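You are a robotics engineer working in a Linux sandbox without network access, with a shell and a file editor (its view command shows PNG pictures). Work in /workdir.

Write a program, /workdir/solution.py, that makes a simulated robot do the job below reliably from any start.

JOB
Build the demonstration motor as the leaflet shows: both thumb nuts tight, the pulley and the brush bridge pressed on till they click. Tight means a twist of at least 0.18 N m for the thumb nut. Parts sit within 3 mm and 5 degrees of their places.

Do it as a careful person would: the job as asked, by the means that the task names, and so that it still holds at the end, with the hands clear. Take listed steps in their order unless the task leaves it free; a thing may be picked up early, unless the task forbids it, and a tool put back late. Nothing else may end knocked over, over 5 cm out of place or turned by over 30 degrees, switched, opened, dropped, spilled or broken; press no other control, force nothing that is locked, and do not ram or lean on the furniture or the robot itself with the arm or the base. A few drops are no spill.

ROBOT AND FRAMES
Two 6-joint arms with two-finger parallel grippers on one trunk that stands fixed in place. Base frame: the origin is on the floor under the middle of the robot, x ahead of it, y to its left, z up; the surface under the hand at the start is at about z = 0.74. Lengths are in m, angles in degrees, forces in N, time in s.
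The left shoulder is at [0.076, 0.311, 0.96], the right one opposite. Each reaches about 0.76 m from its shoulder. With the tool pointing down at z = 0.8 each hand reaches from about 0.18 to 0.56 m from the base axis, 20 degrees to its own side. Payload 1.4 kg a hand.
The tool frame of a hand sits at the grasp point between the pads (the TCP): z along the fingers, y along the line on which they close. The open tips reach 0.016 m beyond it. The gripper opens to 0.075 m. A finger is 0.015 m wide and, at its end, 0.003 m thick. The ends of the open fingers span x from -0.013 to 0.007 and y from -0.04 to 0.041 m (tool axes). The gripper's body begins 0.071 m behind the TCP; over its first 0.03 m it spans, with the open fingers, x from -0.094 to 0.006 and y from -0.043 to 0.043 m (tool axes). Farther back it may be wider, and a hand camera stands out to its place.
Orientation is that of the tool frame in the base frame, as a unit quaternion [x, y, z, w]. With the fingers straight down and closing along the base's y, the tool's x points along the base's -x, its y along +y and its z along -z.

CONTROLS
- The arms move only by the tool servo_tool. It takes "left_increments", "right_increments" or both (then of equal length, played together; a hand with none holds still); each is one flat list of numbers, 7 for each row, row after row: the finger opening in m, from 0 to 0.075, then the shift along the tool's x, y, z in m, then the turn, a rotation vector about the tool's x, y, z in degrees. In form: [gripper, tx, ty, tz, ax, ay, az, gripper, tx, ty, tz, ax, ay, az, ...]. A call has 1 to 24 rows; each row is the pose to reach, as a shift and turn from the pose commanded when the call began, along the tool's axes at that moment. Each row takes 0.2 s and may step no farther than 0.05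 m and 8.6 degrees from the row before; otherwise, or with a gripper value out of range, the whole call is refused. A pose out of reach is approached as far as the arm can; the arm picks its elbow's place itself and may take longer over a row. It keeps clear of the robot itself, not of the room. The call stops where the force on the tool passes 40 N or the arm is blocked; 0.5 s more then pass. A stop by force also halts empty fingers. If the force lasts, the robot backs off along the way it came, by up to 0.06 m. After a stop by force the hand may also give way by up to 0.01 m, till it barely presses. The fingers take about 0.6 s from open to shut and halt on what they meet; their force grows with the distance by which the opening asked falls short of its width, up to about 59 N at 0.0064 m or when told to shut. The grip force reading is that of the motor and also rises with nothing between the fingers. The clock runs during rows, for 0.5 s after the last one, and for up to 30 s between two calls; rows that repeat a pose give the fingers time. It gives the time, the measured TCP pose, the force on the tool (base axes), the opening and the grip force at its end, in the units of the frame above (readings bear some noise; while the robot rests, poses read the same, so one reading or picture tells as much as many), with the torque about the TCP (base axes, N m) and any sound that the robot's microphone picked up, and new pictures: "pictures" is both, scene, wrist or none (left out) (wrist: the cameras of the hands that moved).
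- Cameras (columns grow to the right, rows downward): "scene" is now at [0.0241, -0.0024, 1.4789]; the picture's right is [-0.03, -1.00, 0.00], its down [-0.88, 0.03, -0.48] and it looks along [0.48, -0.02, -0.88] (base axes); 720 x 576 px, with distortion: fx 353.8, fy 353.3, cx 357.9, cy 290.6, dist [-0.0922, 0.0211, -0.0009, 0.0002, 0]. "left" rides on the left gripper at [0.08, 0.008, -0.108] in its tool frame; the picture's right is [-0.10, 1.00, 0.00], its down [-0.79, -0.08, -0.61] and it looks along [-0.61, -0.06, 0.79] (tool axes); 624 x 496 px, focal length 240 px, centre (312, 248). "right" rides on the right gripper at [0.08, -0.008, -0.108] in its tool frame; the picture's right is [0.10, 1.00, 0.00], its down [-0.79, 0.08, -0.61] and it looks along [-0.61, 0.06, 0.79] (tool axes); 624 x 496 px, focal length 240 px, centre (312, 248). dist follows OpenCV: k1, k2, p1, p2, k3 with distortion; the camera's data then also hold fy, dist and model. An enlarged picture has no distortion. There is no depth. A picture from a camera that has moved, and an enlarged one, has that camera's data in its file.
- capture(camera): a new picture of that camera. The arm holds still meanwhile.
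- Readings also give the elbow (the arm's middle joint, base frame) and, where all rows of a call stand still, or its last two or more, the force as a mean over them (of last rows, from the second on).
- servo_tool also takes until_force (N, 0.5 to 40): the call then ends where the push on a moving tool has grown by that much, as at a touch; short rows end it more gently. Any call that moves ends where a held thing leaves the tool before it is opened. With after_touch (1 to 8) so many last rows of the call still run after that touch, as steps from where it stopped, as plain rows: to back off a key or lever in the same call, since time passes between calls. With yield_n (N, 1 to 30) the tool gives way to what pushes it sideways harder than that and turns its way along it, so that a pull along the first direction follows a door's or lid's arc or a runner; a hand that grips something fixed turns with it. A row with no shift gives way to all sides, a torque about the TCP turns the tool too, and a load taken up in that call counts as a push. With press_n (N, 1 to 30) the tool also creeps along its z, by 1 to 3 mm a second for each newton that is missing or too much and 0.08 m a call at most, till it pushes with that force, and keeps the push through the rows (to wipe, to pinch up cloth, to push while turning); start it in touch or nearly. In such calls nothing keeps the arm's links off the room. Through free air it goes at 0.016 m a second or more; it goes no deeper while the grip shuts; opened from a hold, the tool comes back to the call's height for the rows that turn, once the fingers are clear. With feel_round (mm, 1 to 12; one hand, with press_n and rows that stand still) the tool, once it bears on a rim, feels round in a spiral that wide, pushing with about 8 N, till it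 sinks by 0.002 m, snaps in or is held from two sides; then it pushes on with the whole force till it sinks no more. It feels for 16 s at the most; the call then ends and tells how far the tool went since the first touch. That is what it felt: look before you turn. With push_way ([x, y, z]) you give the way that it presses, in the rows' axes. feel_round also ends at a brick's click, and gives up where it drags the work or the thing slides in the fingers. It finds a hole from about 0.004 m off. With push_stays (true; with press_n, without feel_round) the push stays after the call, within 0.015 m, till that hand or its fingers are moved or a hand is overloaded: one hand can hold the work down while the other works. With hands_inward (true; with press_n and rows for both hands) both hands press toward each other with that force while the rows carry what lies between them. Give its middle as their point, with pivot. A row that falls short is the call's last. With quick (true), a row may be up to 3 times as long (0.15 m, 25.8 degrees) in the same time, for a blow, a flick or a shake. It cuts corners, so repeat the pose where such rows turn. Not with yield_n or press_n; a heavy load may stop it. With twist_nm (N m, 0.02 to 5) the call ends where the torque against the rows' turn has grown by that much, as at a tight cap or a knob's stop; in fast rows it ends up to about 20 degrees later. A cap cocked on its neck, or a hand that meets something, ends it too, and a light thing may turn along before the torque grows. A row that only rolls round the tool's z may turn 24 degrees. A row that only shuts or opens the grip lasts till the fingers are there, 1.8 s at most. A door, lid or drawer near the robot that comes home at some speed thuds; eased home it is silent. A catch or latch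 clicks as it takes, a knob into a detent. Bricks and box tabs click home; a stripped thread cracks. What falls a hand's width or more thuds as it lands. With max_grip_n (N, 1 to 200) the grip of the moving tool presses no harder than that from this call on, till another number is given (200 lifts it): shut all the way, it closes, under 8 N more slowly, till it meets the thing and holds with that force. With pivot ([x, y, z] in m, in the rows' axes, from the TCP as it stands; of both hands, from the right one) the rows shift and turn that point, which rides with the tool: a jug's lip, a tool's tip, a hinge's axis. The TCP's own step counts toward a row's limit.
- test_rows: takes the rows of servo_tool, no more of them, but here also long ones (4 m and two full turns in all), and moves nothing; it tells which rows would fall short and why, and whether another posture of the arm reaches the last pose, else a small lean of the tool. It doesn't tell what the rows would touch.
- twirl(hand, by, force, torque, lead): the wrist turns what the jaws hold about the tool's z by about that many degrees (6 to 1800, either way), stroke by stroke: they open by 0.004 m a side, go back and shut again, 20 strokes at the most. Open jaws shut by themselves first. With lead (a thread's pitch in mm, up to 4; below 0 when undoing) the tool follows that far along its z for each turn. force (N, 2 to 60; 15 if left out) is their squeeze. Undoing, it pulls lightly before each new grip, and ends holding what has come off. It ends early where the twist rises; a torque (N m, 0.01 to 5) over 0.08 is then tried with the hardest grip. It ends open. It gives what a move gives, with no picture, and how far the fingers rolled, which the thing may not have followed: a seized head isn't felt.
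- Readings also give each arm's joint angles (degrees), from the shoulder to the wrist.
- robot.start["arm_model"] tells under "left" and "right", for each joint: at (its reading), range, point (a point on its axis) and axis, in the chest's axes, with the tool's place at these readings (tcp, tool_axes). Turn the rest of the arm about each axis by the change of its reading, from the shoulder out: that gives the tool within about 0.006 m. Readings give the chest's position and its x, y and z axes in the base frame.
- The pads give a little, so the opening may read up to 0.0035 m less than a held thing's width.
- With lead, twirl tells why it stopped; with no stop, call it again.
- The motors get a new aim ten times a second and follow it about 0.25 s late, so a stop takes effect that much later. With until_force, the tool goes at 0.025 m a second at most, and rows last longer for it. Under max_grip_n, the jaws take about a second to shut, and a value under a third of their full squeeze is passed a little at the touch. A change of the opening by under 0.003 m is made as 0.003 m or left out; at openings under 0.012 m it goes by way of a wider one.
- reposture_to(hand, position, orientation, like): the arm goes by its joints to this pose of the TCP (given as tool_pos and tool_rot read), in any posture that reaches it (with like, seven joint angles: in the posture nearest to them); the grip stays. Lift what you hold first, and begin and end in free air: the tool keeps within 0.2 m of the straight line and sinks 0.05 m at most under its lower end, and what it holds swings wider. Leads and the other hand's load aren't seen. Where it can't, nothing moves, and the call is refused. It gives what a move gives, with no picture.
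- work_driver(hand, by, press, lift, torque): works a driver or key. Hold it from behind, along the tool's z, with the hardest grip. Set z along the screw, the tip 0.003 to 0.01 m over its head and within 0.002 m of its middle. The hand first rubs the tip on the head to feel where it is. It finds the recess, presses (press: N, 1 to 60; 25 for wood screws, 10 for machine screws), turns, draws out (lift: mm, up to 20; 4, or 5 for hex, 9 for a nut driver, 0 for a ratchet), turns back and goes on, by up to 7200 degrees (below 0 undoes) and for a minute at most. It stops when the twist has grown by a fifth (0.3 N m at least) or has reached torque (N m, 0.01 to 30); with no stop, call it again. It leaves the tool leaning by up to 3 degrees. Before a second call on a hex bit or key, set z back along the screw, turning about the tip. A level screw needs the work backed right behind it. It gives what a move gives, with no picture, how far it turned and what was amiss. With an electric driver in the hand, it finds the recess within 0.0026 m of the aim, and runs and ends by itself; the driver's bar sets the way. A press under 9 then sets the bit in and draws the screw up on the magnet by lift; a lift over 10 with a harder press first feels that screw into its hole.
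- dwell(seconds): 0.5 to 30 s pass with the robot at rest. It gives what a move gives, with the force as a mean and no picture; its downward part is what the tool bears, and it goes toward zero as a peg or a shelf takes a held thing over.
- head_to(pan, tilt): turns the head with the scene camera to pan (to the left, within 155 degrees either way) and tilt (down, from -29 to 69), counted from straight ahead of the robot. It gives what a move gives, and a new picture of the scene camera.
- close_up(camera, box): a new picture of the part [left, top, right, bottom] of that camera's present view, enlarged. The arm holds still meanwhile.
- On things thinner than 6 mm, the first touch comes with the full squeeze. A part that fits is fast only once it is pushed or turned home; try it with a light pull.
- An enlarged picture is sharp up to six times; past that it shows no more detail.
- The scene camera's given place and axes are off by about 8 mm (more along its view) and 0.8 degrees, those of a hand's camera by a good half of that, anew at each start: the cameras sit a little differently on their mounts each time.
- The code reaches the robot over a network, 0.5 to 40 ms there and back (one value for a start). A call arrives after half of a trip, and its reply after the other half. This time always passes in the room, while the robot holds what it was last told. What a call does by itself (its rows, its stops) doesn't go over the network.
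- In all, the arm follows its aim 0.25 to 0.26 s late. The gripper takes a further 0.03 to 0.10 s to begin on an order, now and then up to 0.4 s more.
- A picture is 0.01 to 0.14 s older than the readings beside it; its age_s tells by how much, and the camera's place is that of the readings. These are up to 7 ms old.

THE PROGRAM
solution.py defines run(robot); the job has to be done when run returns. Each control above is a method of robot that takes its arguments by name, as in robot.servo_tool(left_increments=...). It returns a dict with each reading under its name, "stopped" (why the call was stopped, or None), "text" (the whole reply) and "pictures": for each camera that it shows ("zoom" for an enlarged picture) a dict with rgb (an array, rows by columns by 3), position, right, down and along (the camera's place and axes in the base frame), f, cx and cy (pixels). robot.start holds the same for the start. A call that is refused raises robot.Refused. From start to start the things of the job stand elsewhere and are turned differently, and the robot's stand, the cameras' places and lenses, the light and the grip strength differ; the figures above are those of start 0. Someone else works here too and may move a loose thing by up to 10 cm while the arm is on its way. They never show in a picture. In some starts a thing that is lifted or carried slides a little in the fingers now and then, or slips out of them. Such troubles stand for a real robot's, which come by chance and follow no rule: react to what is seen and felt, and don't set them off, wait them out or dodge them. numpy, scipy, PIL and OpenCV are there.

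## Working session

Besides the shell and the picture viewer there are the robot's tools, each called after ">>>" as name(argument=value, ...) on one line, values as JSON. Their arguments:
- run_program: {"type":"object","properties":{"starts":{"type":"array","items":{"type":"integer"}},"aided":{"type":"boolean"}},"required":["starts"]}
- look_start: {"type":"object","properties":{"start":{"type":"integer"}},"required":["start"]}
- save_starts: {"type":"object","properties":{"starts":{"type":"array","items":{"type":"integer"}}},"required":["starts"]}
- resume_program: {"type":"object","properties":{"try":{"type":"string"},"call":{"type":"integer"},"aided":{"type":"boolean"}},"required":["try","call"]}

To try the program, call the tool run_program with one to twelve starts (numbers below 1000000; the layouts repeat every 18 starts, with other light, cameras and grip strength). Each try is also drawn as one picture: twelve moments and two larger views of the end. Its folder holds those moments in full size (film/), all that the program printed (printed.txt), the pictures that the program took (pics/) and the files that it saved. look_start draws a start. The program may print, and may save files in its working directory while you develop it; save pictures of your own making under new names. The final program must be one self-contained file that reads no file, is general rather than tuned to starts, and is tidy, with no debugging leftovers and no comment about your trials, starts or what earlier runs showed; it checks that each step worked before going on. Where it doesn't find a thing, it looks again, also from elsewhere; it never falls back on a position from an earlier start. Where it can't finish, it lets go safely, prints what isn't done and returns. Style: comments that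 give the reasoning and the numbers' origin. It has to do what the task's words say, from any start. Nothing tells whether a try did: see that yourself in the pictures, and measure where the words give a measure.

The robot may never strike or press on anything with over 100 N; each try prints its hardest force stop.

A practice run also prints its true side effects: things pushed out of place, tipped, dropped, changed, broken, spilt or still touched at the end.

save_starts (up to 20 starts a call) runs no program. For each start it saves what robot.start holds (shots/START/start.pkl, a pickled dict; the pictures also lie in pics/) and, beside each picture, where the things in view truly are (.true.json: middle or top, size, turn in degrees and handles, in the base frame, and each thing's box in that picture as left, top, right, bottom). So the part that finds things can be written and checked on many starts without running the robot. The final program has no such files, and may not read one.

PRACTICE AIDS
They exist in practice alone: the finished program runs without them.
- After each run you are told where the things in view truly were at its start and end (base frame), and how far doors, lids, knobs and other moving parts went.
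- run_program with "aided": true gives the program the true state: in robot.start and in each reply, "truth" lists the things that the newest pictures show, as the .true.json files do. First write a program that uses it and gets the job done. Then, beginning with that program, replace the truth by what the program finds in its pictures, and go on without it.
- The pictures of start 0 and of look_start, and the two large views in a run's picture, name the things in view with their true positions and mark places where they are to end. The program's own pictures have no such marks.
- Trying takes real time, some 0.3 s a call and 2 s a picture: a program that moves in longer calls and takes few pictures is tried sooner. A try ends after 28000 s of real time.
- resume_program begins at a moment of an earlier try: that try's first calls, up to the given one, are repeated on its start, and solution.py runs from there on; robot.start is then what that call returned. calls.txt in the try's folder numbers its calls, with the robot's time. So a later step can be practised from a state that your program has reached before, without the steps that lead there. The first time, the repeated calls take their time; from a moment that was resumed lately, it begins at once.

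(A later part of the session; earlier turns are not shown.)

```bash
cd /workdir && cat src/e_world.py exp/det.py
```

```text
# ---------------------------------------------------------------- what lies on the table

class Thing:
    """A thing with its pose; T is None while it isn't known where it is."""

    def __init__(self, kind):
        self.kind, self.T, self.seat, self.held = kind, None, None, False

    @property
    def middle(self):
        return apply(self.T, self.kind.middle)

    @property
    def body(self):
        return self.kind.shape, self.T


def top_view(views, grain=0.0012):
    """Pictures from one eye, joined as if that camera looked straight down on the table."""
    eye = views[0].eye
    size = (int(1.4 / grain), int(0.7 / grain))         # y from 0.65 to -0.75, x from 0.82 to 0.12
    f = (eye[2] - TABLE) / grain
    top = View({'rgb': np.zeros((*size[::-1], 3), np.uint8), 'f': f, 'cx': (0.65 - eye[1]) / grain, 'cy': (0.82 - eye[0]) / grain},
               pose(eye, np.array([(0, -1, 0), (-1, 0, 0), (0, 0, -1)]).T), views[0].white)
    rays = top.ray(np.dstack(np.meshgrid(np.arange(size[0]), np.arange(size[1]))))
    best = np.full(size[::-1], -1e9)
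    for view in views:
        uv = view.project(eye + rays).astype(np.float32)
        inner = np.minimum(uv, view.size - 1 - uv).min(2)
        use = (inner > best) & (inner > 0)
        top.rgb[use], best[use] = cv2.remap(view.rgb, uv, None, cv2.INTER_CUBIC)[use], inner[use]
    return top


def polygon(mask):
    return cv2.approxPolyDP(cv2.convexHull(cv2.findNonZero(mask.astype(np.uint8))), 4, True)[:, 0]


def lies_flat(kind, T, within=3.0):
    up = np.abs(T[2, :3])
    return (max(up[2], math.hypot(up[0], up[1])) if kind.round else up.max()) > math.cos(math.radians(within))


class World:
    def __init__(self):
        self.base = Thing(BASE)
        # Tall things come first, since they may hide the low ones.
        self.parts = [Thing(k) for k in (ARMATURE, RED, BLUE, POST, POST, BRIDGE, PULLEY, BAR, BAR, NUT, NUT)]
        self.table, self.boards, self.cradle, self.leaflet = None, [], None, None

    def bodies(self, but=()):
        things = [t.body for t in [self.base, *self.parts] if t.T is not None and not t.held and t not in but]
        return things + [b for b in (self.cradle, self.leaflet) if b]

    def ground(self, P, plate=True):
        """The height of the table, a board or the base's plate under these points."""
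        z = np.full(len(P), TABLE)
        slabs = [(shape.corners.max(0), T, BOARD) for shape, T in self.boards]
        if plate and self.base.T is not None:
            slabs.append((BASE.high, self.base.T, PLATE))
        for half, T, height in slabs:
            z[np.all(np.abs(apply(inv(T), P)[:, :2]) < half[:2], axis=1)] = height
        return z

    def rested(self, kind, T, eye):
        """The pose, moved along the line of sight till the thing rests on what is under it: one
        picture tells a thing's direction well, but its distance badly."""
        for _ in range(2):
            P, ray = apply(T, kind.shape.P), apply(T, kind.middle) - eye
            # Points within 2 mm of a board's edge may as well lie beside it.
            under = np.min([self.ground(P + d) for d in np.c_[circle(0.002, 4), np.zeros(4)]], axis=0)
            lift = (under - P[:, 2]).max()
            if kind is ARMATURE and abs(T[2, 2]) < 0.05 and under.max() == BOARD:
                lift = BOARD + 0.030 - T[2, 3]          # its axis in the cradle
            T = shifted(T, ray * lift / ray[2])
        return T

    def propped(self, thing, T):
        """Whether a board's edge or another thing is near enough to hold this one at a slant."""
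        P = apply(T, thing.kind.shape.P[::3])
        under = [self.ground(P + d) for d in np.c_[circle(0.003, 4), np.zeros(4)]]
        return np.ptp(under) > 0 or any(depth_in(shape, apply(inv(S), P)).max() > -0.004 for shape, S in self.bodies([thing]))

    def refine(self, thing, T, view, reach=0.004, others=None):
        kind, others = thing.kind, self.bodies([thing]) if others is None else others
        for _ in range(2):
            T = T if kind is BASE else self.rested(kind, T, view.eye)
            found = fit(kind.shape, T, [view], others, reach, (T, (0.01, 0.01, 0.02 if kind is BASE else 0.002, 10, 10, 10)))
            T, reach = found.T, 0.002
            if found.support < 0.4:
                break
        found = self.judge(kind, right_way_up(kind, found, view, others), view, others)
        if kind is not BASE and np.linalg.norm(view.eye - T[:3, 3]) > 0.45:
            found.T = self.rested(kind, found.T, view.eye)
        if not lies_flat(kind, T):
            found.support *= 0.97 if self.propped(thing, found.T) else 0.85
        return found

    @staticmethod
    def judge(kind, found, view, others):
        """Lowers a fit's support where little of the thing is in sight or its colour is wrong."""
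        P = apply(found.T, kind.shape.filling)
        uv = view.project(P)
        seen = view.inside(uv) & ~hidden(view.eye, P, others)
        colour = view.smooth(1)[tuple(uv[seen].astype(int).T[::-1])]
        share = kind.paint(*tones(colour, view.white)).mean() if seen.any() else 0.0
        found.support *= min(1.0, 0.6 + share) * min(1.0, 0.4 + 1.5 * seen.mean())
        if kind is BASE:                                # red and blue on the right sides?
            uv = view.project(apply(found.T, [[(x * MM, k * (POCKET_Y + y) * MM, 0.011) for x in range(-10, 36, 5) for y in (-12, 12)]
                                              for k in (-1, 1)]))
            uv = np.clip(uv, 0, view.size - 1).astype(int)
            r, b, _ = tones(view.smooth(1)[uv[..., 1], uv[..., 0]], view.white)
            found.support *= 1.0 if (r - b)[0].mean() > (r - b)[1].mean() + 0.3 else 0.5
        return found

    def near(self, thing, view, centre, reach):
        """The best fit within reach of centre: lying flat, if that fits well, else in any attitude."""
        kind, others, best = thing.kind, self.bodies([thing]), Fit(None, -1)
        flat = np.abs(kind.attitudes[:, 2]).max(1) > 0.999
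        for attitudes in (kind.attitudes[flat], kind.attitudes[~flat]):
            if len(attitudes) and best.support < 0.87:
                for T in search(kind, attitudes, view, centre, reach, others):
                    best = max(best, self.refine(thing, T, view, 0.003 + 0.04 * kind.radius, others), key=lambda f: f.support)
        return best

    def find(self, thing, view, tries=4):
        """The best fit of a thing at the largest patches of its colour that nothing else explains."""
        kind = thing.kind
        height = PLATE + BASE.middle[2] if kind is BASE else BOARD + 0.5 * np.median(kind.size)
        px = view.f / np.linalg.norm(view.on_level(view.size / 2, height) - view.eye)
        # A part may lie on the base's plate, so only what stands on the plate is left out.
        known = [(shape, T) for shape, T in self.bodies([thing]) if shape is not BASE.shape or kind in (RED, BLUE, BAR)]
        free = self.table_mask(view, height) * (1 - cv2.dilate(covered(view, known), np.ones((3, 3))))

        def density(paint, width):
            patch = cv2.morphologyEx(paint(*view.tones()) * free, cv2.MORPH_OPEN, np.ones((max(2, int(width * px)),) * 2))
            return cv2.stackBlur(patch.astype(np.float32), (int(min(np.median(kind.size), 0.09) * px) * 2 + 1,) * 2)
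        weight = density(kind.paint, 0.004)
        if kind is BASE:                                # white, with some red and some blue near
            weight *= np.minimum(1, 40 * np.sqrt(np.abs(density(RED.paint, 0) * density(BLUE.paint, 0))))
        best = Fit(None)
        for _ in range(tries):
            _, most, _, uv = cv2.minMaxLoc(weight)
            if most < 0.08 or best.support > GOOD_FIT:
                break
            found = self.near(thing, view, view.on_level(uv, height), 0.006 + 0.4 * kind.radius)
            best = max(best, found, key=lambda f: f.support)
            cv2.circle(weight, uv, int(0.9 * kind.radius * px), 0, -1)
        return best

    def on_table(self, P, margin=0.0):
        return (P[..., :2] @ self.table[:, :2].T + self.table[:, 2]).max(-1) < -margin

    def table_mask(self, view, height):
        uv = np.dstack(np.meshgrid(*(np.arange(0, n, 4) + 1.5 for n in view.size)))
        mask = self.on_table(view.on_level(uv, height), 0.003) & (view.ray(uv)[..., 2] < 0)
        return cv2.resize(mask.astype(np.uint8), tuple(view.size), interpolation=cv2.INTER_NEAREST)

    def find_table(self, top):
        mask = cv2.morphologyEx(is_table(*top.tones()).astype(np.uint8), cv2.MORPH_OPEN, np.ones((7, 7)))
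        _, labels, stats, _ = cv2.connectedComponentsWithStats(mask)
        large = np.flatnonzero(stats[1:, 4] > 0.1 * stats[1:, 4].max()) + 1
        self.table = ConvexHull(top.on_level(polygon(np.isin(labels, large)), TABLE)[:, :2]).equations

    def find_leaflet(self, top):
        """The leaflet is the white sheet that runs out of the far side of the top view."""
        self.leaflet = None
        mask = BASE.paint(*top.tones()) & (cv2.dilate(covered(top, self.bodies()), np.ones((7, 7))) == 0)
        mask &= self.table_mask(top, TABLE) > 0
        mask = cv2.morphologyEx(cv2.morphologyEx(mask.astype(np.uint8), cv2.MORPH_OPEN, np.ones((3, 3))), cv2.MORPH_CLOSE, np.ones((5, 5)))
        _, labels, stats, _ = cv2.connectedComponentsWithStats(mask)
        far = [i for i in range(1, len(stats)) if stats[i, 1] < 12 and stats[i, 4] > 500]
        if far:
            hull = top.on_level(polygon(np.isin(labels, far)), TABLE)
            a, b = max(zip(hull, np.roll(hull, 1, 0)), key=lambda ab: abs(ab[0][1] - ab[1][1]) * (ab[0][0] + ab[1][0] < 2 * hull[:, 0].max() - 0.01))
            sheet = Shape(20)                           # 0.42 m wide, 0.265 m tall, leaning back
            sheet.box(-4, 190, -218, 218, 0, 2)
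            sheet.solid([(x, y, z) for y in (-218, 218) for x, z in ((-4, 0), (190, 0), (50, 270), (130, 270))])
            self.leaflet = sheet.done(), pose((a + b) / 2) @ rot('z', wrap(math.degrees(math.atan2(*(b - a)[1::-1])) + 90, 180))

    def find_boards(self, top):
        tone = top.tones()
        plate = cv2.dilate(covered(top, [b for b in (self.base.body, self.leaflet) if b]), np.ones((7, 7)))
        self.boards = []
        for paint in (is_green_board, is_cream_board):
            mask = cv2.morphologyEx((paint(*tone) & (plate == 0)).astype(np.uint8), cv2.MORPH_OPEN, np.ones((5, 5)))
            count, labels, stats, middles = cv2.connectedComponentsWithStats(mask)
            patches = [i for i in range(1, count) if stats[i, 4] > 300 and self.on_table(top.on_level(middles[i], BOARD))]
            if patches:
                main = max(patches, key=lambda i: stats[i, 4])
                pieces = [i for i in patches if np.linalg.norm(middles[i] - middles[main]) < 150]
                P = top.on_level(np.argwhere(np.isin(labels, pieces))[:, ::-1], BOARD)[:, :2]
                middle, (a, b), angle = cv2.minAreaRect((P / MM).astype(np.float32))
                slab = Shape(10)
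                slab.box(-a / 2 - 1.5, a / 2 + 1.5, -b / 2 - 1.5, b / 2 + 1.5, 0, 6)     # blur trims the patch
                self.boards.append((slab.done(), pose((middle[0] * MM, middle[1] * MM, TABLE)) @ rot('z', angle)))


GOOD_FIT, FAIR_FIT = 0.78, 0.6      # right fits find 0.8 to 0.95 of their edges, wrong ones under 0.6


def right_way_up(kind, found, view, others):
    """A post's top has the brass of the bearing, and a magnet's letter stands nearer its top."""
    if kind is POST:
        spots = [(x, y, z) for x in (-9, 9) for y in (-5, 0, 5) for z in (46.5 if y == 0 else 50,)]
        spots += [(x, y, 53.5) for x in (-6, 0, 6) for y in (-5, 5)]
        def mark(r, b, v): return np.clip(-b, 0, 1)
    elif kind in (RED, BLUE):
        spots = [(x, y, z) for x in range(-10, 11, 2) for y in (-10, 10) for z in range(46, 59, 2)]
        def mark(r, b, v): return np.clip(1 - 2 * np.hypot(r, b), 0, 1)
    else:
        return found
    marks = []
    for T in (found.T, found.T @ pose(kind.middle) @ rot('x', 180) @ pose(-kind.middle)):
        P = apply(T, np.array(spots) * MM)
        uv = view.project(P)
        seen = view.inside(uv) & ~hidden(view.eye, P, [(kind.shape, T), *others], 0.0012)
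        colour = view.smooth(1)[tuple(np.rint(uv[seen]).astype(int).T[::-1])]
        marks.append((mark(*tones(colour, view.white)).mean() if seen.any() else 0.12 * (kind is POST), T))
    if marks[1][0] > marks[0][0] + 0.03:
        found.T = marks[1][1]
    return found


def plate_white(view, T):
    """The plate's colour, from spots of it that nothing stands on."""
    uv = view.project(apply(T, [(x * MM, y * MM, 0) for x in range(-115, 116, 10) for y in (-58, -40, 40, 58) if abs(x - 12) > 40]))
    uv = uv[view.inside(uv)].astype(int)
    colours = view.smooth(1)[uv[:, 1], uv[:, 0]]
    return np.median(colours[colours.min(1) >= np.median(colours.min(1))], axis=0)


def rough_white(view):
    """The brightest twelfth of the middle of a top view is plate and cream board."""
    h, w = view.rgb.shape[:2]
    colours = view.rgb[h // 4:3 * h // 4:3, w // 4:4 * w // 5:3].reshape(-1, 3).astype(np.float32)
    return np.median(colours[colours.min(1) > np.percentile(colours.min(1), 92)], axis=0)


def levelling(T, eye):
    """The correction of a camera's pose that puts the base, as it saw it, flat on the table."""
    tilt = pose(eye, level(T[:3, 2])) @ pose(-eye)
    return shifted(tilt, (0, 0, PLATE - (tilt @ T)[2, 3]))
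exec(open('/workdir/exp/dev.py').read())
ims=[]; tops=[]
for s in map(int,sys.argv[1:] or range(1,18)):
    t0=time.time(); tr=truths(s); W=World(); ov=[load(sdir(s)+f'over{i}') for i in (0,1)]
    top=top_view(ov); top.white=rough_white(top); W.find_table(top); W.find_leaflet(top); F=W.find(W.base,top); line=f'{s} base {F.support:.2f}'
    v=load(sdir(s)+'t0'); F=fit(BASE.shape,F.T,[v],reach=0.008); C=levelling(F.T,v.eye); W.base.T=C@F.T; white=plate_white(v,F.T); line+=f'/{F.support:.2f}'
    top=top_view([reframe(o,C@o.T,white) for o in ov]); W.find_table(top); W.find_leaflet(top); W.find_boards(top); row=[]; pairs=[(W.base.T[:3,3],np.r_[tr[0]['centre'][:2],PLATE],'base')]
    for p in W.parts:
        F=W.find(p,top)
        if F.T is None: line+=f' {p.kind.name[:3]} NONE'; continue
        i=min((i for i,t in enumerate(tr) if KIND.get(t['name']) is p.kind),key=lambda i:np.linalg.norm(apply(F.T,p.kind.middle)-tr[i]['centre'])); t=tr[i]
        v=load(sdir(s)+f't{i}'); v=reframe(v,C@v.T,white); G=W.refine(p,F.T,v)
        if G.support<0.87 or not lies_flat(p.kind,G.T): G=max(G,W.near(p,v,apply(F.T,p.kind.middle),0.012),key=lambda f:f.support)
        p.T=G.T; tilt=np.degrees(np.arccos(G.T[2,2])); te=min(abs(tilt-t['tilt']),abs(180-tilt-t['tilt']) if p.kind.flips else 999)
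        if G.support<0.8 or F.support<0.7 or te>3: line+=f' {p.kind.name[:3]} {F.support:.2f}/{G.support:.2f} {te:.0f}d'
        pairs.append((p.middle,np.array(t['centre']),p.kind.name)); row.append(cropdraw(v,p.kind,G.T,others=W.bodies([p])))
    A=np.array([p[0] for p in pairs]); B=np.array([p[1] for p in pairs]); ok=np.linalg.norm(A-B,axis=1)<0.03; a,b=A[ok,:2]-A[ok,:2].mean(0),B[ok,:2]-B[ok,:2].mean(0)
    ang=np.arctan2((a[:,0]*b[:,1]-a[:,1]*b[:,0]).sum(),(a*b).sum()); E=(apply(rot('z',np.degrees(ang)),A-np.r_[A[ok,:2].mean(0),0])+np.r_[B[ok,:2].mean(0),0]-B)*1000
    print(line,'| yaw %.1f'%np.degrees(ang),'rms',np.sqrt((E[ok]**2).mean(0)).round(1),[(p[2],e.round().tolist()) for p,e in zip(pairs,E) if np.linalg.norm(e)>4],[(np.ptp(b[0].corners,axis=0)[:2]*1000).round().tolist() for b in W.boards],'%.0fs'%(time.time()-t0))
    ims+=(row+[row[0]*0]*11)[:11]; tops.append(draw(top,W.bodies()+W.boards))
sheet(ims[:99],'/tmp/a.png',11); sheet(tops[:8],'/tmp/c.png',2,780)
if len(ims)>99: sheet(ims[99:],'/tmp/b.png',11)
```

```bash
cd /workdir && cat exp/h.py exp/dev.py exp/an6.py exp/an8.py exp/e5.py exp/e6.py; ls runs/007_start13 | head -80
```

```text
import time, os, pickle
np.set_printoptions(precision=4, suppress=True, linewidth=170)
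LOG=open('log.txt','w')
def log(*a): print(*a,file=LOG,flush=True)
CAM={'left':pose((0.08,0.008,-0.1086),np.array([[-0.097,0.9953,0],[-0.787,-0.0767,-0.612],[-0.609,-0.0594,0.791]]).T),
     'right':pose((0.08,-0.008,-0.1086),np.array([[0.097,0.9953,0],[-0.787,0.0767,-0.612],[-0.609,0.0594,0.791]]).T)}
class H:
    def __init__(s,robot):
        s.robot=robot; s.r=robot.start; s.cmd={h:s.tool(h) for h in SIDE}; s.g={h:0.075 for h in SIDE}; s.n=0; s.truth=robot.start.get('truth'); s.shots=[]
    def tool(s,h): return pose(s.r[h+'_tool_pos'],Rotation.from_quat(s.r[h+'_tool_rot']).as_matrix())
    def rows(s,h,Ts,g=None):
        out=[]
        for T in Ts:
            D=inv(s.cmd[h])@T; out+=[s.g[h] if g is None else g,*D[:3,3],*np.degrees(rotvec(D))]
        return [float(v) for v in out]
    def play(s,paths,**kw):
        n=max(len(p) for p in paths.values())
        for i in range(0,n,24):
            a={}
            for h,p in paths.items():
                p=(list(p)+[p[-1]]*n)[:n][i:i+24]; a[h+'_increments']=s.rows(h,p); s.cmd[h]=p[-1]
            s.r=s.robot.servo_tool(**a,**kw)
            if s.r['stopped']: log('STOP',s.r['stopped']); break
        return s.r
    def jpath(s,h,T):
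        q0=ik(h,s.cmd[h]); q1=ik(h,T) if T.ndim==2 else T
        assert slack(q1)>0,(q1,)
        for n in range(1,80):
            P=[fk(h,q0+(q1-q0)*i/n) for i in range(n+1)]
            if all(d<0.04 and a<8 for d,a in (gap(A,B) for A,B in zip(P,P[1:]))): return P[1:]+[P[-1]]
    def line(s,h,T,step=0.02):
        d,a=gap(s.cmd[h],T); n=max(1,int(np.ceil(max(d/step,a/7))))
        return [blend(s.cmd[h],T,i/n) for i in range(1,n+1)]
    def go(s,h,T,**kw): return s.play({h:s.jpath(h,T)},**kw)
    def park(s,hs=('left','right')): s.play({h:s.jpath(h,np.array([60*SIDE[h],5,95,80,90,0.])) for h in hs})
    def grip(s,h,g,**kw):
        s.g[h]=g; return s.play({h:[s.cmd[h]]},**kw)
    def keep(s,p,tag):
        from PIL import Image
        Image.fromarray(p['rgb']).save(f'{tag}.png')
        d={k:v for k,v in p.items() if k!='rgb'}; d['r']={k:v for k,v in s.r.items() if k not in('pictures',)}
        pickle.dump(d,open(f'{tag}.pkl','wb'))
    def cap(s,c,tag):
        r=s.robot.capture(camera=c); p=r['pictures'][c]; s.keep(p,tag); return p
    def zoom(s,c,P,half,tag):
        if c=='scene':
            p=s.scene; T=pose(p['position'],np.array([p['right'],p['down'],p['along']]).T); f,cx,cy,k,W,Hh=p['f'],p['cx'],p['cy'],p['dist'][0],720,576
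        else: T=s.tool(c)@CAM[c]; f,cx,cy,k,W,Hh=239.7,312,248,0,624,496
        X=apply(inv(T),P); x=X[:2]/X[2]; u=np.array([cx,cy])+f*x*(1+k*x@x); w=f*half/X[2]
        box=[max(0,int(u[0]-w)),max(0,int(u[1]-w)),min(W,int(u[0]+w)),min(Hh,int(u[1]+w))]
        r=s.robot.close_up(camera=c,box=box); p=r['pictures']['zoom']; s.keep(p,tag); log(tag,box,p['rgb'].shape,r['text']); return p
    def head(s,pan=0,tilt=60):
        s.r=s.robot.head_to(pan=pan,tilt=tilt); s.scene=s.r['pictures']['scene']; s.keep(s.scene,'scene')
    def thing(s,name,i=0): return [t for t in s.truth if t['name']==name][i]
def down(p,yaw=0,tilt=0): return pose(p)@rot('z',yaw)@DOWN@rot('y',tilt)
def viewpose(h,P,yaw,back,tilt=0,off=0.0):
    T=down((0,0,0),yaw,tilt); C=T@CAM[h]; d=unit(C[:3,2]-off*C[:3,1])
    return shifted(T,np.array(P)-d*back-C[:3,3])
import glob, pickle, time, sys, os
for _f in sorted(glob.glob('/workdir/src/*.py')): exec(compile(open(_f).read(),_f,'exec'))
np.set_printoptions(precision=4,suppress=True,linewidth=170)
def load(tag):
    d=pickle.load(open(tag+'.pkl','rb')); d['rgb']=cv2.imread(tag+'.png')[:,:,::-1].copy(); v=View(d); v.r=d.get('r'); v.tag=tag; return v
def draw(v,things,others=(),z=1,img=None,col=(0,255,0)):
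    im=cv2.resize(v.rgb[:,:,::-1],None,fx=z,fy=z,interpolation=cv2.INTER_CUBIC) if img is None else img
    im=np.ascontiguousarray(im)
    for sh,T in things:
        for u in in_sight(sh,T,v,[t for t in things if t[1] is not T]+list(others))[1]:
            if np.abs(u).max()<5000: cv2.circle(im,tuple(int(x) for x in ((u+0.5)*z-0.5)*16),12,col,-1,cv2.LINE_AA,4)
    return im
def sheet(ims,out,cols=3,w=None):
    if w: ims=[cv2.resize(i,(w,int(i.shape[0]*w/i.shape[1])),interpolation=cv2.INTER_AREA) for i in ims]
    h=max(i.shape[0] for i in ims); w=max(i.shape[1] for i in ims); cols=min(cols,len(ims))
    W=np.zeros((h*((len(ims)+cols-1)//cols),w*cols,3),np.uint8)
    for k,i in enumerate(ims): W[h*(k//cols):h*(k//cols)+i.shape[0],w*(k%cols):w*(k%cols)+i.shape[1]]=i
    cv2.imwrite(out,W)
def pnp(v,P,uv):
    K=np.array([[v.f,0,v.c[0]],[0,v.f,v.c[1]],[0,0,1]])
    ok,r,t=cv2.solvePnP(np.array(P,float)*MM,np.array(uv,float),K,None,flags=cv2.SOLVEPNP_SQPNP)
    r,t=cv2.solvePnPRefineLM(np.array(P,float)*MM,np.array(uv,float),K,None,r,t)
    return v.T@pose(t.ravel(),turn(r.ravel()))
def tri(obs):
    A=np.zeros((3,3)); b=np.zeros(3)
    for v,T,uv in obs:
        o=apply(inv(T),v.eye); d=unit(T[:3,:3].T@v.ray(uv)); M=np.eye(3)-np.outer(d,d); A+=M; b+=M@o
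    return np.linalg.solve(A,b)/MM
def onplane(v,T,uv,axis,val):
    o=apply(inv(T),v.eye); d=T[:3,:3].T@v.ray(uv); return (o+d*(val*MM-o[axis])/d[axis])/MM
def calib(builder,params,free,obs,iters=6,reach=0.002,verbose=True):
    """obs: list of [views,T,others]"""
    params=dict(params)
    for it in range(iters):
        sh=builder(**params); alts=[builder(**{**params,k:params[k]+0.01}) for k in free]
        Hs=np.eye(len(free))*0.5; gs=np.zeros(len(free)); sup=[]
        rr=reach*(0.6**min(it,3))
        for o in obs:
            views,T,others=o[:3]
            F=fit(sh,T,views,others,reach=max(rr,0.001),prior=o[3] if len(o)>3 else None); T=o[1]=F.T; sup.append(F.support)
            n6=6+len(free); H=np.zeros((n6,n6)); g=np.zeros(n6); H[:6,:6]=np.diag([1e3]*3+[10]*3)
            if len(o)>3: H[:6,:6]=np.diag(1/(np.array(o[3][1])*np.r_[1,1,1,[np.pi/180]*3])**2)
            for v in views:
                P,uv,n,keep=in_sight(sh,T,v,others)
                if len(P)<5: continue
                r=max(3,rr*v.f/np.linalg.norm(T[:3,3]-v.eye))
                off,sure=steps_across(v,uv,n,r); sg=max(0.7,r*0.3)
                w=sure*np.exp(-0.5*(off/sg)**2); w/=w.sum(1,keepdims=True)+0.15
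                X=(P-v.eye)@v.T[:3,:3]; d=(np.c_[n,-(n*X[:,:2]).sum(1)/X[:,2]]*(v.f/X[:,2:]))@v.T[:3,:3].T
                cols=[]
                for a in alts:
                    if len(a.P)!=len(sh.P): cols.append(np.zeros(len(P))); continue
                    P2,_,k2=outline(a,T,v.eye); full=np.full((len(a.P),3),np.nan); full[k2]=P2
                    cols.append(np.nan_to_num(((full[keep]-P)*d).sum(1)/0.01))
                J=np.c_[d,np.cross(P-T[:3,3],d),np.array(cols).T]
                H+=(J.T*w.sum(1))@J/sg**2; g+=J.T@(w*off).sum(1)/sg**2
            K=np.linalg.solve(H[:6,:6],H[:6,6:]); Hs+=H[6:,6:]-H[6:,:6]@K; gs+=g[6:]-K.T@g[:6]
        x=np.linalg.solve(Hs,gs)
        for k,dx in zip(free,x): params[k]+=float(np.clip(1.3*dx,-1,1))
        if verbose and (it==iters-1): print(it,'sup %.2f'%np.mean(sup),' '.join(f'{k}={params[k]:.2f}' for k in free))
    return params
def truthpose(t):
    return pose(t['centre'])@rot('z',t['yaw'])
import inspect
defaults=lambda f:{k:float(p.default) for k,p in inspect.signature(f).parameters.items()}
def tpics(name,starts=range(1,13)):
    for s in starts:
        tr=[t for t in pickle.load(open(f'/workdir/runs/005_start{s}/scene.pkl','rb'))['r']['truth']]
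        for i,t in enumerate(tr):
            if t['name']==name: yield s,t,load(f'/workdir/runs/005_start{s}/t{i}')
tool=lambda r,h: pose(r[h+'_tool_pos'],Rotation.from_quat(r[h+'_tool_rot']).as_matrix())
def reframe(v,T,white=None): 
    w=View({'rgb':v.rgb,'f':v.f,'cx':v.c[0]+.5,'cy':v.c[1]+.5},T,white); w.r=v.r; return w
def six(T): return np.r_[T[:3,3]*1000,np.degrees(rotvec(T))]
KIND={'bearing post':POST,'bearing bar':BAR,'thumb nut':NUT,'pulley':PULLEY,'armature':ARMATURE,'red magnet':RED,'blue magnet':BLUE,'brush bridge':BRIDGE}
def sdir(s): return f'/workdir/runs/005_start{s}/' if s<13 else f'/workdir/runs/007_start{s}/'
def truths(s): return pickle.load(open(sdir(s)+'scene.pkl','rb'))['r']['truth']
def cropdraw(v,kind,T,size=130,col=(0,255,0),others=()):
    c=v.around(apply(T,kind.middle),kind.radius*1.25,kind.radius*2.5/size); c.rgb=c.rgb.astype(np.uint8); im=np.ascontiguousarray(c.rgb[:,:,::-1])
    im=(255*(im/255.)**0.75).astype(np.uint8)
    for u in in_sight(kind.shape,T,c,others)[1][::2]: cv2.circle(im,tuple(int(x) for x in u*16),9,col,-1,cv2.LINE_AA,4)
    return cv2.resize(im,(size,size))
exec(open('/workdir/exp/dev.py').read())
from scipy.optimize import least_squares
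np.set_printoptions(precision=2)
D=pickle.load(open('/workdir/exp/an5.pkl','rb'))
def axes(h,q):
    sh,el,pi,wr,tcp=links(h,q)
    return [(sh[:3,3]-0*UP,UP),(sh[:3,3],sh[:3,1]),(el[:3,3],el[:3,1]),(pi[:3,3],pi[:3,1]),(wr[:3,3],-wr[:3,0]),(wr[:3,3],-wr[:3,2])],(sh,el,pi,wr,tcp)
def levers(h,q):
    A,(sh,el,pi,wr,tcp)=axes(h,q)
    pts=[(apply(sh,(0,0,0.13)),1.2,1),(apply(el,(0.13,0,0.05)),1.0,2),(apply(pi,(0,0,-0.05)),0.4,3),(wr[:3,3],0.3,4),(apply(tcp,(-0.03,0,-0.1)),0.8,5)]
    return np.array([sum(m*np.cross(p-o,(0,0,-9.81))@a for p,m,k in pts if k>=j) for j,(o,a) in enumerate(A)])
def P6(x): return pose(np.array(x[:3])*MM,turn(np.radians(x[3:6])))
def resid(x,key,model):
    T0,rows=D[key]; h=key[1]; out=[]
    for r in rows:
        if r['sup']<0.75: continue
        tau=r.setdefault('tau',levers(h,r['q']))
        dq=x[:6].copy()
        if 'g' in model: dq+=x[18:24]*tau
        if 'b' in model: dq+=x[24:30]*np.tanh(tau/0.05)
        if 's' in model: dq+=x[30:36]*(r['q']-np.array([0,30,90,30,90,0]))/100
        B=fk(h,r['q']+dq)@r['cam']@P6(x[6:12])@r['CB']; E=inv(T0@P6(x[12:18]))@B
        C=r['CB']; Ec=C@E@inv(C)
        out.append(np.r_[E[:3,3]*1000/1.0,np.degrees(rotvec(E))/0.3])
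    return np.array(out)
if __name__=='__main__':
  for model in ('','g','gb','gbs'):
    print('model',model)
    for key in D:
        pr=np.r_[[3]*6,[3]*3,[0.6]*3,[4]*3,[0.5]*3,[1]*6,[0.5]*6,[1]*6]
        s=least_squares(lambda x:np.r_[resid(x,key,model).ravel(),x/pr],np.zeros(36),loss='soft_l1'); x=s.x; R=resid(x,key,model)
        print(key[0],key[1][0],len(R),'rms',np.sqrt((R**2).mean(0))*[1,1,1,.3,.3,.3],*(('dq',x[:6],'cam',x[6:12],'B',x[12:18]) if model in('','gb') else ()),*(('g',x[18:24]) if 'g' in model else ()),*(('b',x[24:30]) if 'b' in model else ()),*(('s',x[30:36]) if 's' in model else ()))
exec(open('/workdir/exp/an7.py').read().split("def solve")[0])
# shared: compliance per joint (6), backlash per joint (6), scale(6); local: dq6, cam6, off3, yaw1
def feats(h,q):
    A,(sh,el,pi,wr,tcp)=axes(h,q); tau=levers(h,q); return tau
def res(key,x,g):
    T0,rows=D[key]; h=key[1]; out=[]
    for r in rows:
        if r['sup']<0.74: continue
        tau=r.setdefault('tau',levers(h,r['q']))
        q=r['q']+x[:6]+g[:6]*tau+g[6:12]*np.tanh(tau/0.05)+g[12:18]*(r['q']-[0,30,90,30,90,0])/100
        B=fk(h,q)@r['cam']@P6(x[6:12])@r['CB']; Tt=pose(T0[:3,3]+x[12:15]*MM,turn(np.radians([0,0,x[15]]))@T0[:3,:3])
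        out.append(np.r_[(B[:3,3]-Tt[:3,3])*1000/0.6,np.degrees(rotvec(B@inv(Tt)))/0.2])
    return np.array(out)
for name,gp in (('g',[1]*6+[1e-4]*12),('gb',[1]*12+[1e-4]*6),('gbs',[1]*18)):
    g=np.zeros(18); X={k:np.zeros(16) for k in D}; pr=np.r_[[3]*6,[4]*3,[0.5]*3,[30]*3,0.3]; gp=np.array(gp)
    for it in range(6):
        Hs=np.diag(1/gp**2); gs=g/gp**2; keep={}; allR=[]
        for k in D:
            x=X[k]; R=res(k,x,g); w=1/(1+(R**2).mean(1)/2) if it else np.ones(len(R)); sw=np.sqrt(w)[:,None]; allR.append(R[w>0.3])
            J=np.array([((res(k,x+1e-3*e,g)-R)/1e-3*sw).ravel() for e in np.eye(16)]).T; K=np.array([((res(k,x,g+1e-3*e)-R)/1e-3*sw).ravel() for e in np.eye(18)]).T
            A=J.T@J+np.diag(1/pr**2); b=J.T@(R*sw).ravel()+x/pr**2; C=J.T@K
            Hs+=K.T@K-C.T@np.linalg.solve(A,C); gs+=K.T@(R*sw).ravel()-C.T@np.linalg.solve(A,b); keep[k]=A,b,C
        dg=-np.linalg.solve(Hs,gs); g+=dg
        for k,(A,b,C) in keep.items(): X[k]-=np.linalg.solve(A,b+C@dg)
    R=np.vstack(allR); print(name,len(R),'rms',np.sqrt((R**2).mean(0))*[.6,.6,.6,.2,.2,.2]); np.set_printoptions(precision=3); print(' g',g); print(' sd',np.sqrt(np.diag(np.linalg.inv(Hs)))); np.set_printoptions(precision=2)
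    if name=='g':
        for k,x in X.items(): print('  ',k,x)
        pickle.dump((g,X),open('/workdir/exp/an8.pkl','wb'))
        for p in [(x,y,z) for x in (0.3,0.36,0.42) for y in (0.15,0.22,0.3) for z in (0.8,)]:
            E=[]
            for k,x in X.items():
                h=k[1]; P=np.array(p)*(1,SIDE[h],1); q=ik(h,pose(P,DOWN[:3,:3])); E.append(((fk(h,q+x[:6]+g[:6]*levers(h,q))[:3,3]-P)*1000-x[12:15])*(1,SIDE[h],1))
            print(p,np.mean(E,0),np.std(E,0))
def run(robot):
    b=H(robot); b.park(); b.head(); b.truth=b.r['truth']
    for i,y in enumerate((0.22,-0.3)): b.zoom('scene',(0.41,y,0.76),0.33,f'over{i}')
    for i,t in enumerate(b.truth):
        if 'board' in t['name'] or 'leaf' in t['name']: continue
        b.zoom('scene',t['centre'],0.15 if 'base' in t['name'] else 0.11,f't{i}')
    B=b.thing('motor base'); P=np.array([*B['centre'][:2],0.76]); rng=np.random.default_rng(1)
    for h in SIDE:
        n=0
        while n<16:
            q=rng.uniform([-75,0,40,-30,45,-110],[75,70,130,85,135,110]); T=fk(h,q); C=T@CAM[h]; X=apply(inv(C),P); W=links(h,q)[3][:3,3]
            if not(0.9<T[2,3]<1.0 and C[2,3]>0.92 and W[2]>0.98 and 0.25<T[0,3]<0.48 and W[0]<0.48 and 0.17<X[2]<0.36 and abs(X[0])<0.6*X[2] and -0.7*X[2]<X[1]<-0.1*X[2]): continue
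            path=b.jpath(h,q)
            if min(p[2,3] for p in path)<0.88 or max(p[0,3] for p in path)>0.52: continue
            b.play({h:path}); b.cap(h,f'{h}{n}'); n+=1
        b.park()
def run(robot):
    b=H(robot); b.park(); out=[]
    for h,p in (('right',(0.36,-0.12,0.92)),('left',(0.36,0.16,0.92))):
        b.go(h,down(p,-30*SIDE[h]))
    q0={h:ik(h,b.cmd[h]) for h in SIDE}
    step=np.array([0.08,0.08,0.1,0.2,0.2,0.25]); rng=np.random.default_rng(0)
    seq=[k*step for k in list(range(0,16))+list(range(14,-16,-1))+list(range(-14,16))]
    seq+=[rng.uniform(-7,7,6)*step for i in range(50)]
    for d in seq:
        b.play({h:[fk(h,q0[h]+d)] for h in SIDE})
        out.append([np.r_[d,ik(h,b.tool(h))-q0[h],joints_read(h,b.r)-q0[h],b.r[h+'_ft_force']] for h in SIDE])
    np.save('fr.npy',np.array(out))
calls.txt
film
film.png
left0.pkl
left0.png
left1.pkl
left1.png
left10.pkl
left10.png
left11.pkl
left11.png
left12.pkl
left12.png
left13.pkl
left13.png
left14.pkl
left14.png
left15.pkl
left15.png
left2.pkl
left2.png
left3.pkl
left3.png
left4.pkl
left4.png
left5.pkl
left5.png
left6.pkl
left6.png
left7.pkl
left7.png
left8.pkl
left8.png
left9.pkl
left9.png
log.txt
over0.pkl
over0.png
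over1.pkl
over1.png
pics
printed.txt
right0.pkl
right0.png
right1.pkl
right1.png
right10.pkl
right10.png
right11.pkl
right11.png
right12.pkl
right12.png
right13.pkl
right13.png
right14.pkl
right14.png
right15.pkl
right15.png
right2.pkl
right2.png
right3.pkl
right3.png
right4.pkl
right4.png
right5.pkl
right5.png
right6.pkl
right6.png
right7.pkl
right7.png
right8.pkl
right8.png
right9.pkl
right9.png
scene.pkl
scene.png
solution.py
t0.pkl
t0.png
t1.pkl
```

View /workdir/start0/pics/000_scene.png

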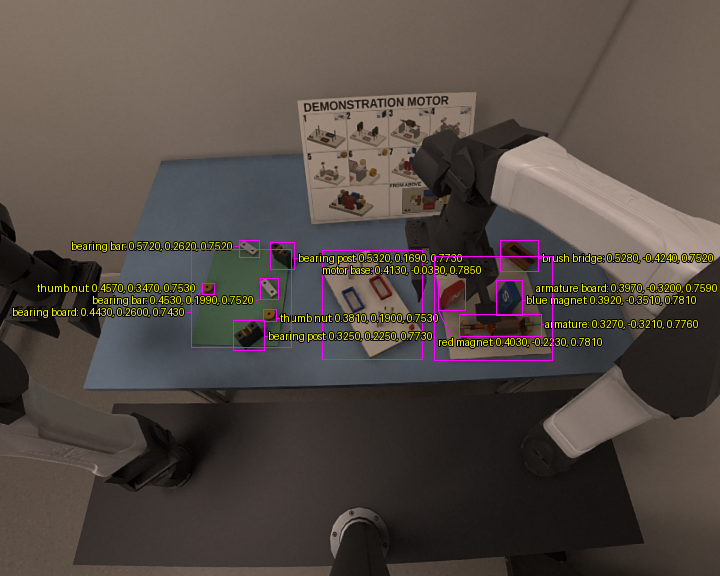

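```bash
cd /workdir && ls runs/002_start0 runs/003_start0 runs/004_start0 | head -150 | tr '\n' ' '; cat exp/lay.py; python3 exp/lay.py; ls /tmp/*.png
```

```text
runs/002_start0: calls.txt film film.png pics printed.txt solution.py  runs/003_start0: calls.txt film film.png pics printed.txt solution.py  runs/004_start0: arma-60.pkl arma-60.png arma0.pkl arma0.png bar1.pkl bar1.png base0.pkl base0.png base0z.pkl base0z.png base0z0.pkl base0z0.png base0z1.pkl base0z1.png base1.pkl base1.png base1z.pkl base1z.png base1z0.pkl base1z0.png base1z1.pkl base1z1.png base3.pkl base3.png base3z.pkl base3z.png base3z0.pkl base3z0.png base3z1.pkl base3z1.png blue70.pkl blue70.png calls.txt film film.png g0.pkl g0.png g25.pkl g25.png g50.pkl g50.png g75.pkl g75.png gz0.pkl gz0.png gz25.pkl gz25.png gz50.pkl gz50.png gz75.pkl gz75.png log.txt nut0.pkl nut0.png pics post0.pkl post0.png printed.txt red 20.pkl red 20.png sbase0.pkl sbase0.png sbase1.pkl sbase1.png scene.pkl scene.png solution.py exec(open('/workdir/exp/dev.py').read())
ims=[]
for s in range(18):
    p='runs/004_start0' if s==0 else f'runs/005_start{s}' if s<13 else f'runs/007_start{s}'
    tr=pickle.load(open(p+'/scene.pkl','rb'))['r']['truth']
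    im=np.full((260,520,3),255,np.uint8); px=lambda P:np.c_[260-P[:,1]*430,260-(P[:,0]-0.15)*430].astype(np.int32)
    for t in sorted(tr,key=lambda t:'board' not in t['name']):
        sx,sy,sz=t['size']; n=t['name']
        if n=='armature': sx,sy=0.044,0.185
        if n in('armature board','bearing board'): pass
        if t['tilt']>45 and n!='armature': sx=sy=max(sy,sz)*0.8
        P=apply(pose(t['centre'])@rot('z',t['yaw']),[(a*sx/2,b*sy/2,0) for a,b in((1,1),(-1,1),(-1,-1),(1,-1))])
        col={'motor base':(170,170,170),'bearing board':(180,230,180),'armature board':(190,230,250),'red magnet':(0,0,255),'blue magnet':(255,0,0),'bearing post':(0,0,0),'bearing bar':(120,120,120),'thumb nut':(0,130,170),'pulley':(0,220,255),'brush bridge':(20,60,130),'armature':(40,100,220)}.get(n,(255,0,255))
        cv2.fillPoly(im,[px(P)],col)
        if n=='motor base':
            a=px(apply(pose(t['centre'])@rot('z',t['yaw']),[(0,0,0),(0.11,0,0)])); cv2.arrowedLine(im,tuple(a[0]),tuple(a[1]),(0,0,0),2); B=t
    for y in (-0.3,0.3): cv2.circle(im,tuple(px(np.array([[0.06,y]]))[0]),int(0.5*430),(200,0,200),1)
    cv2.putText(im,f"{s}: {B['centre'][:2]} {B['yaw']}",(3,14),0,0.5,(0,0,0),1); cv2.rectangle(im,(0,0),(519,259),(0,0,0),1); ims.append(im)
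sheet(ims,'/tmp/a.png',3)
/tmp/a.png
/tmp/b.png
/tmp/c.png
/tmp/m0.png
/tmp/m1.png
```

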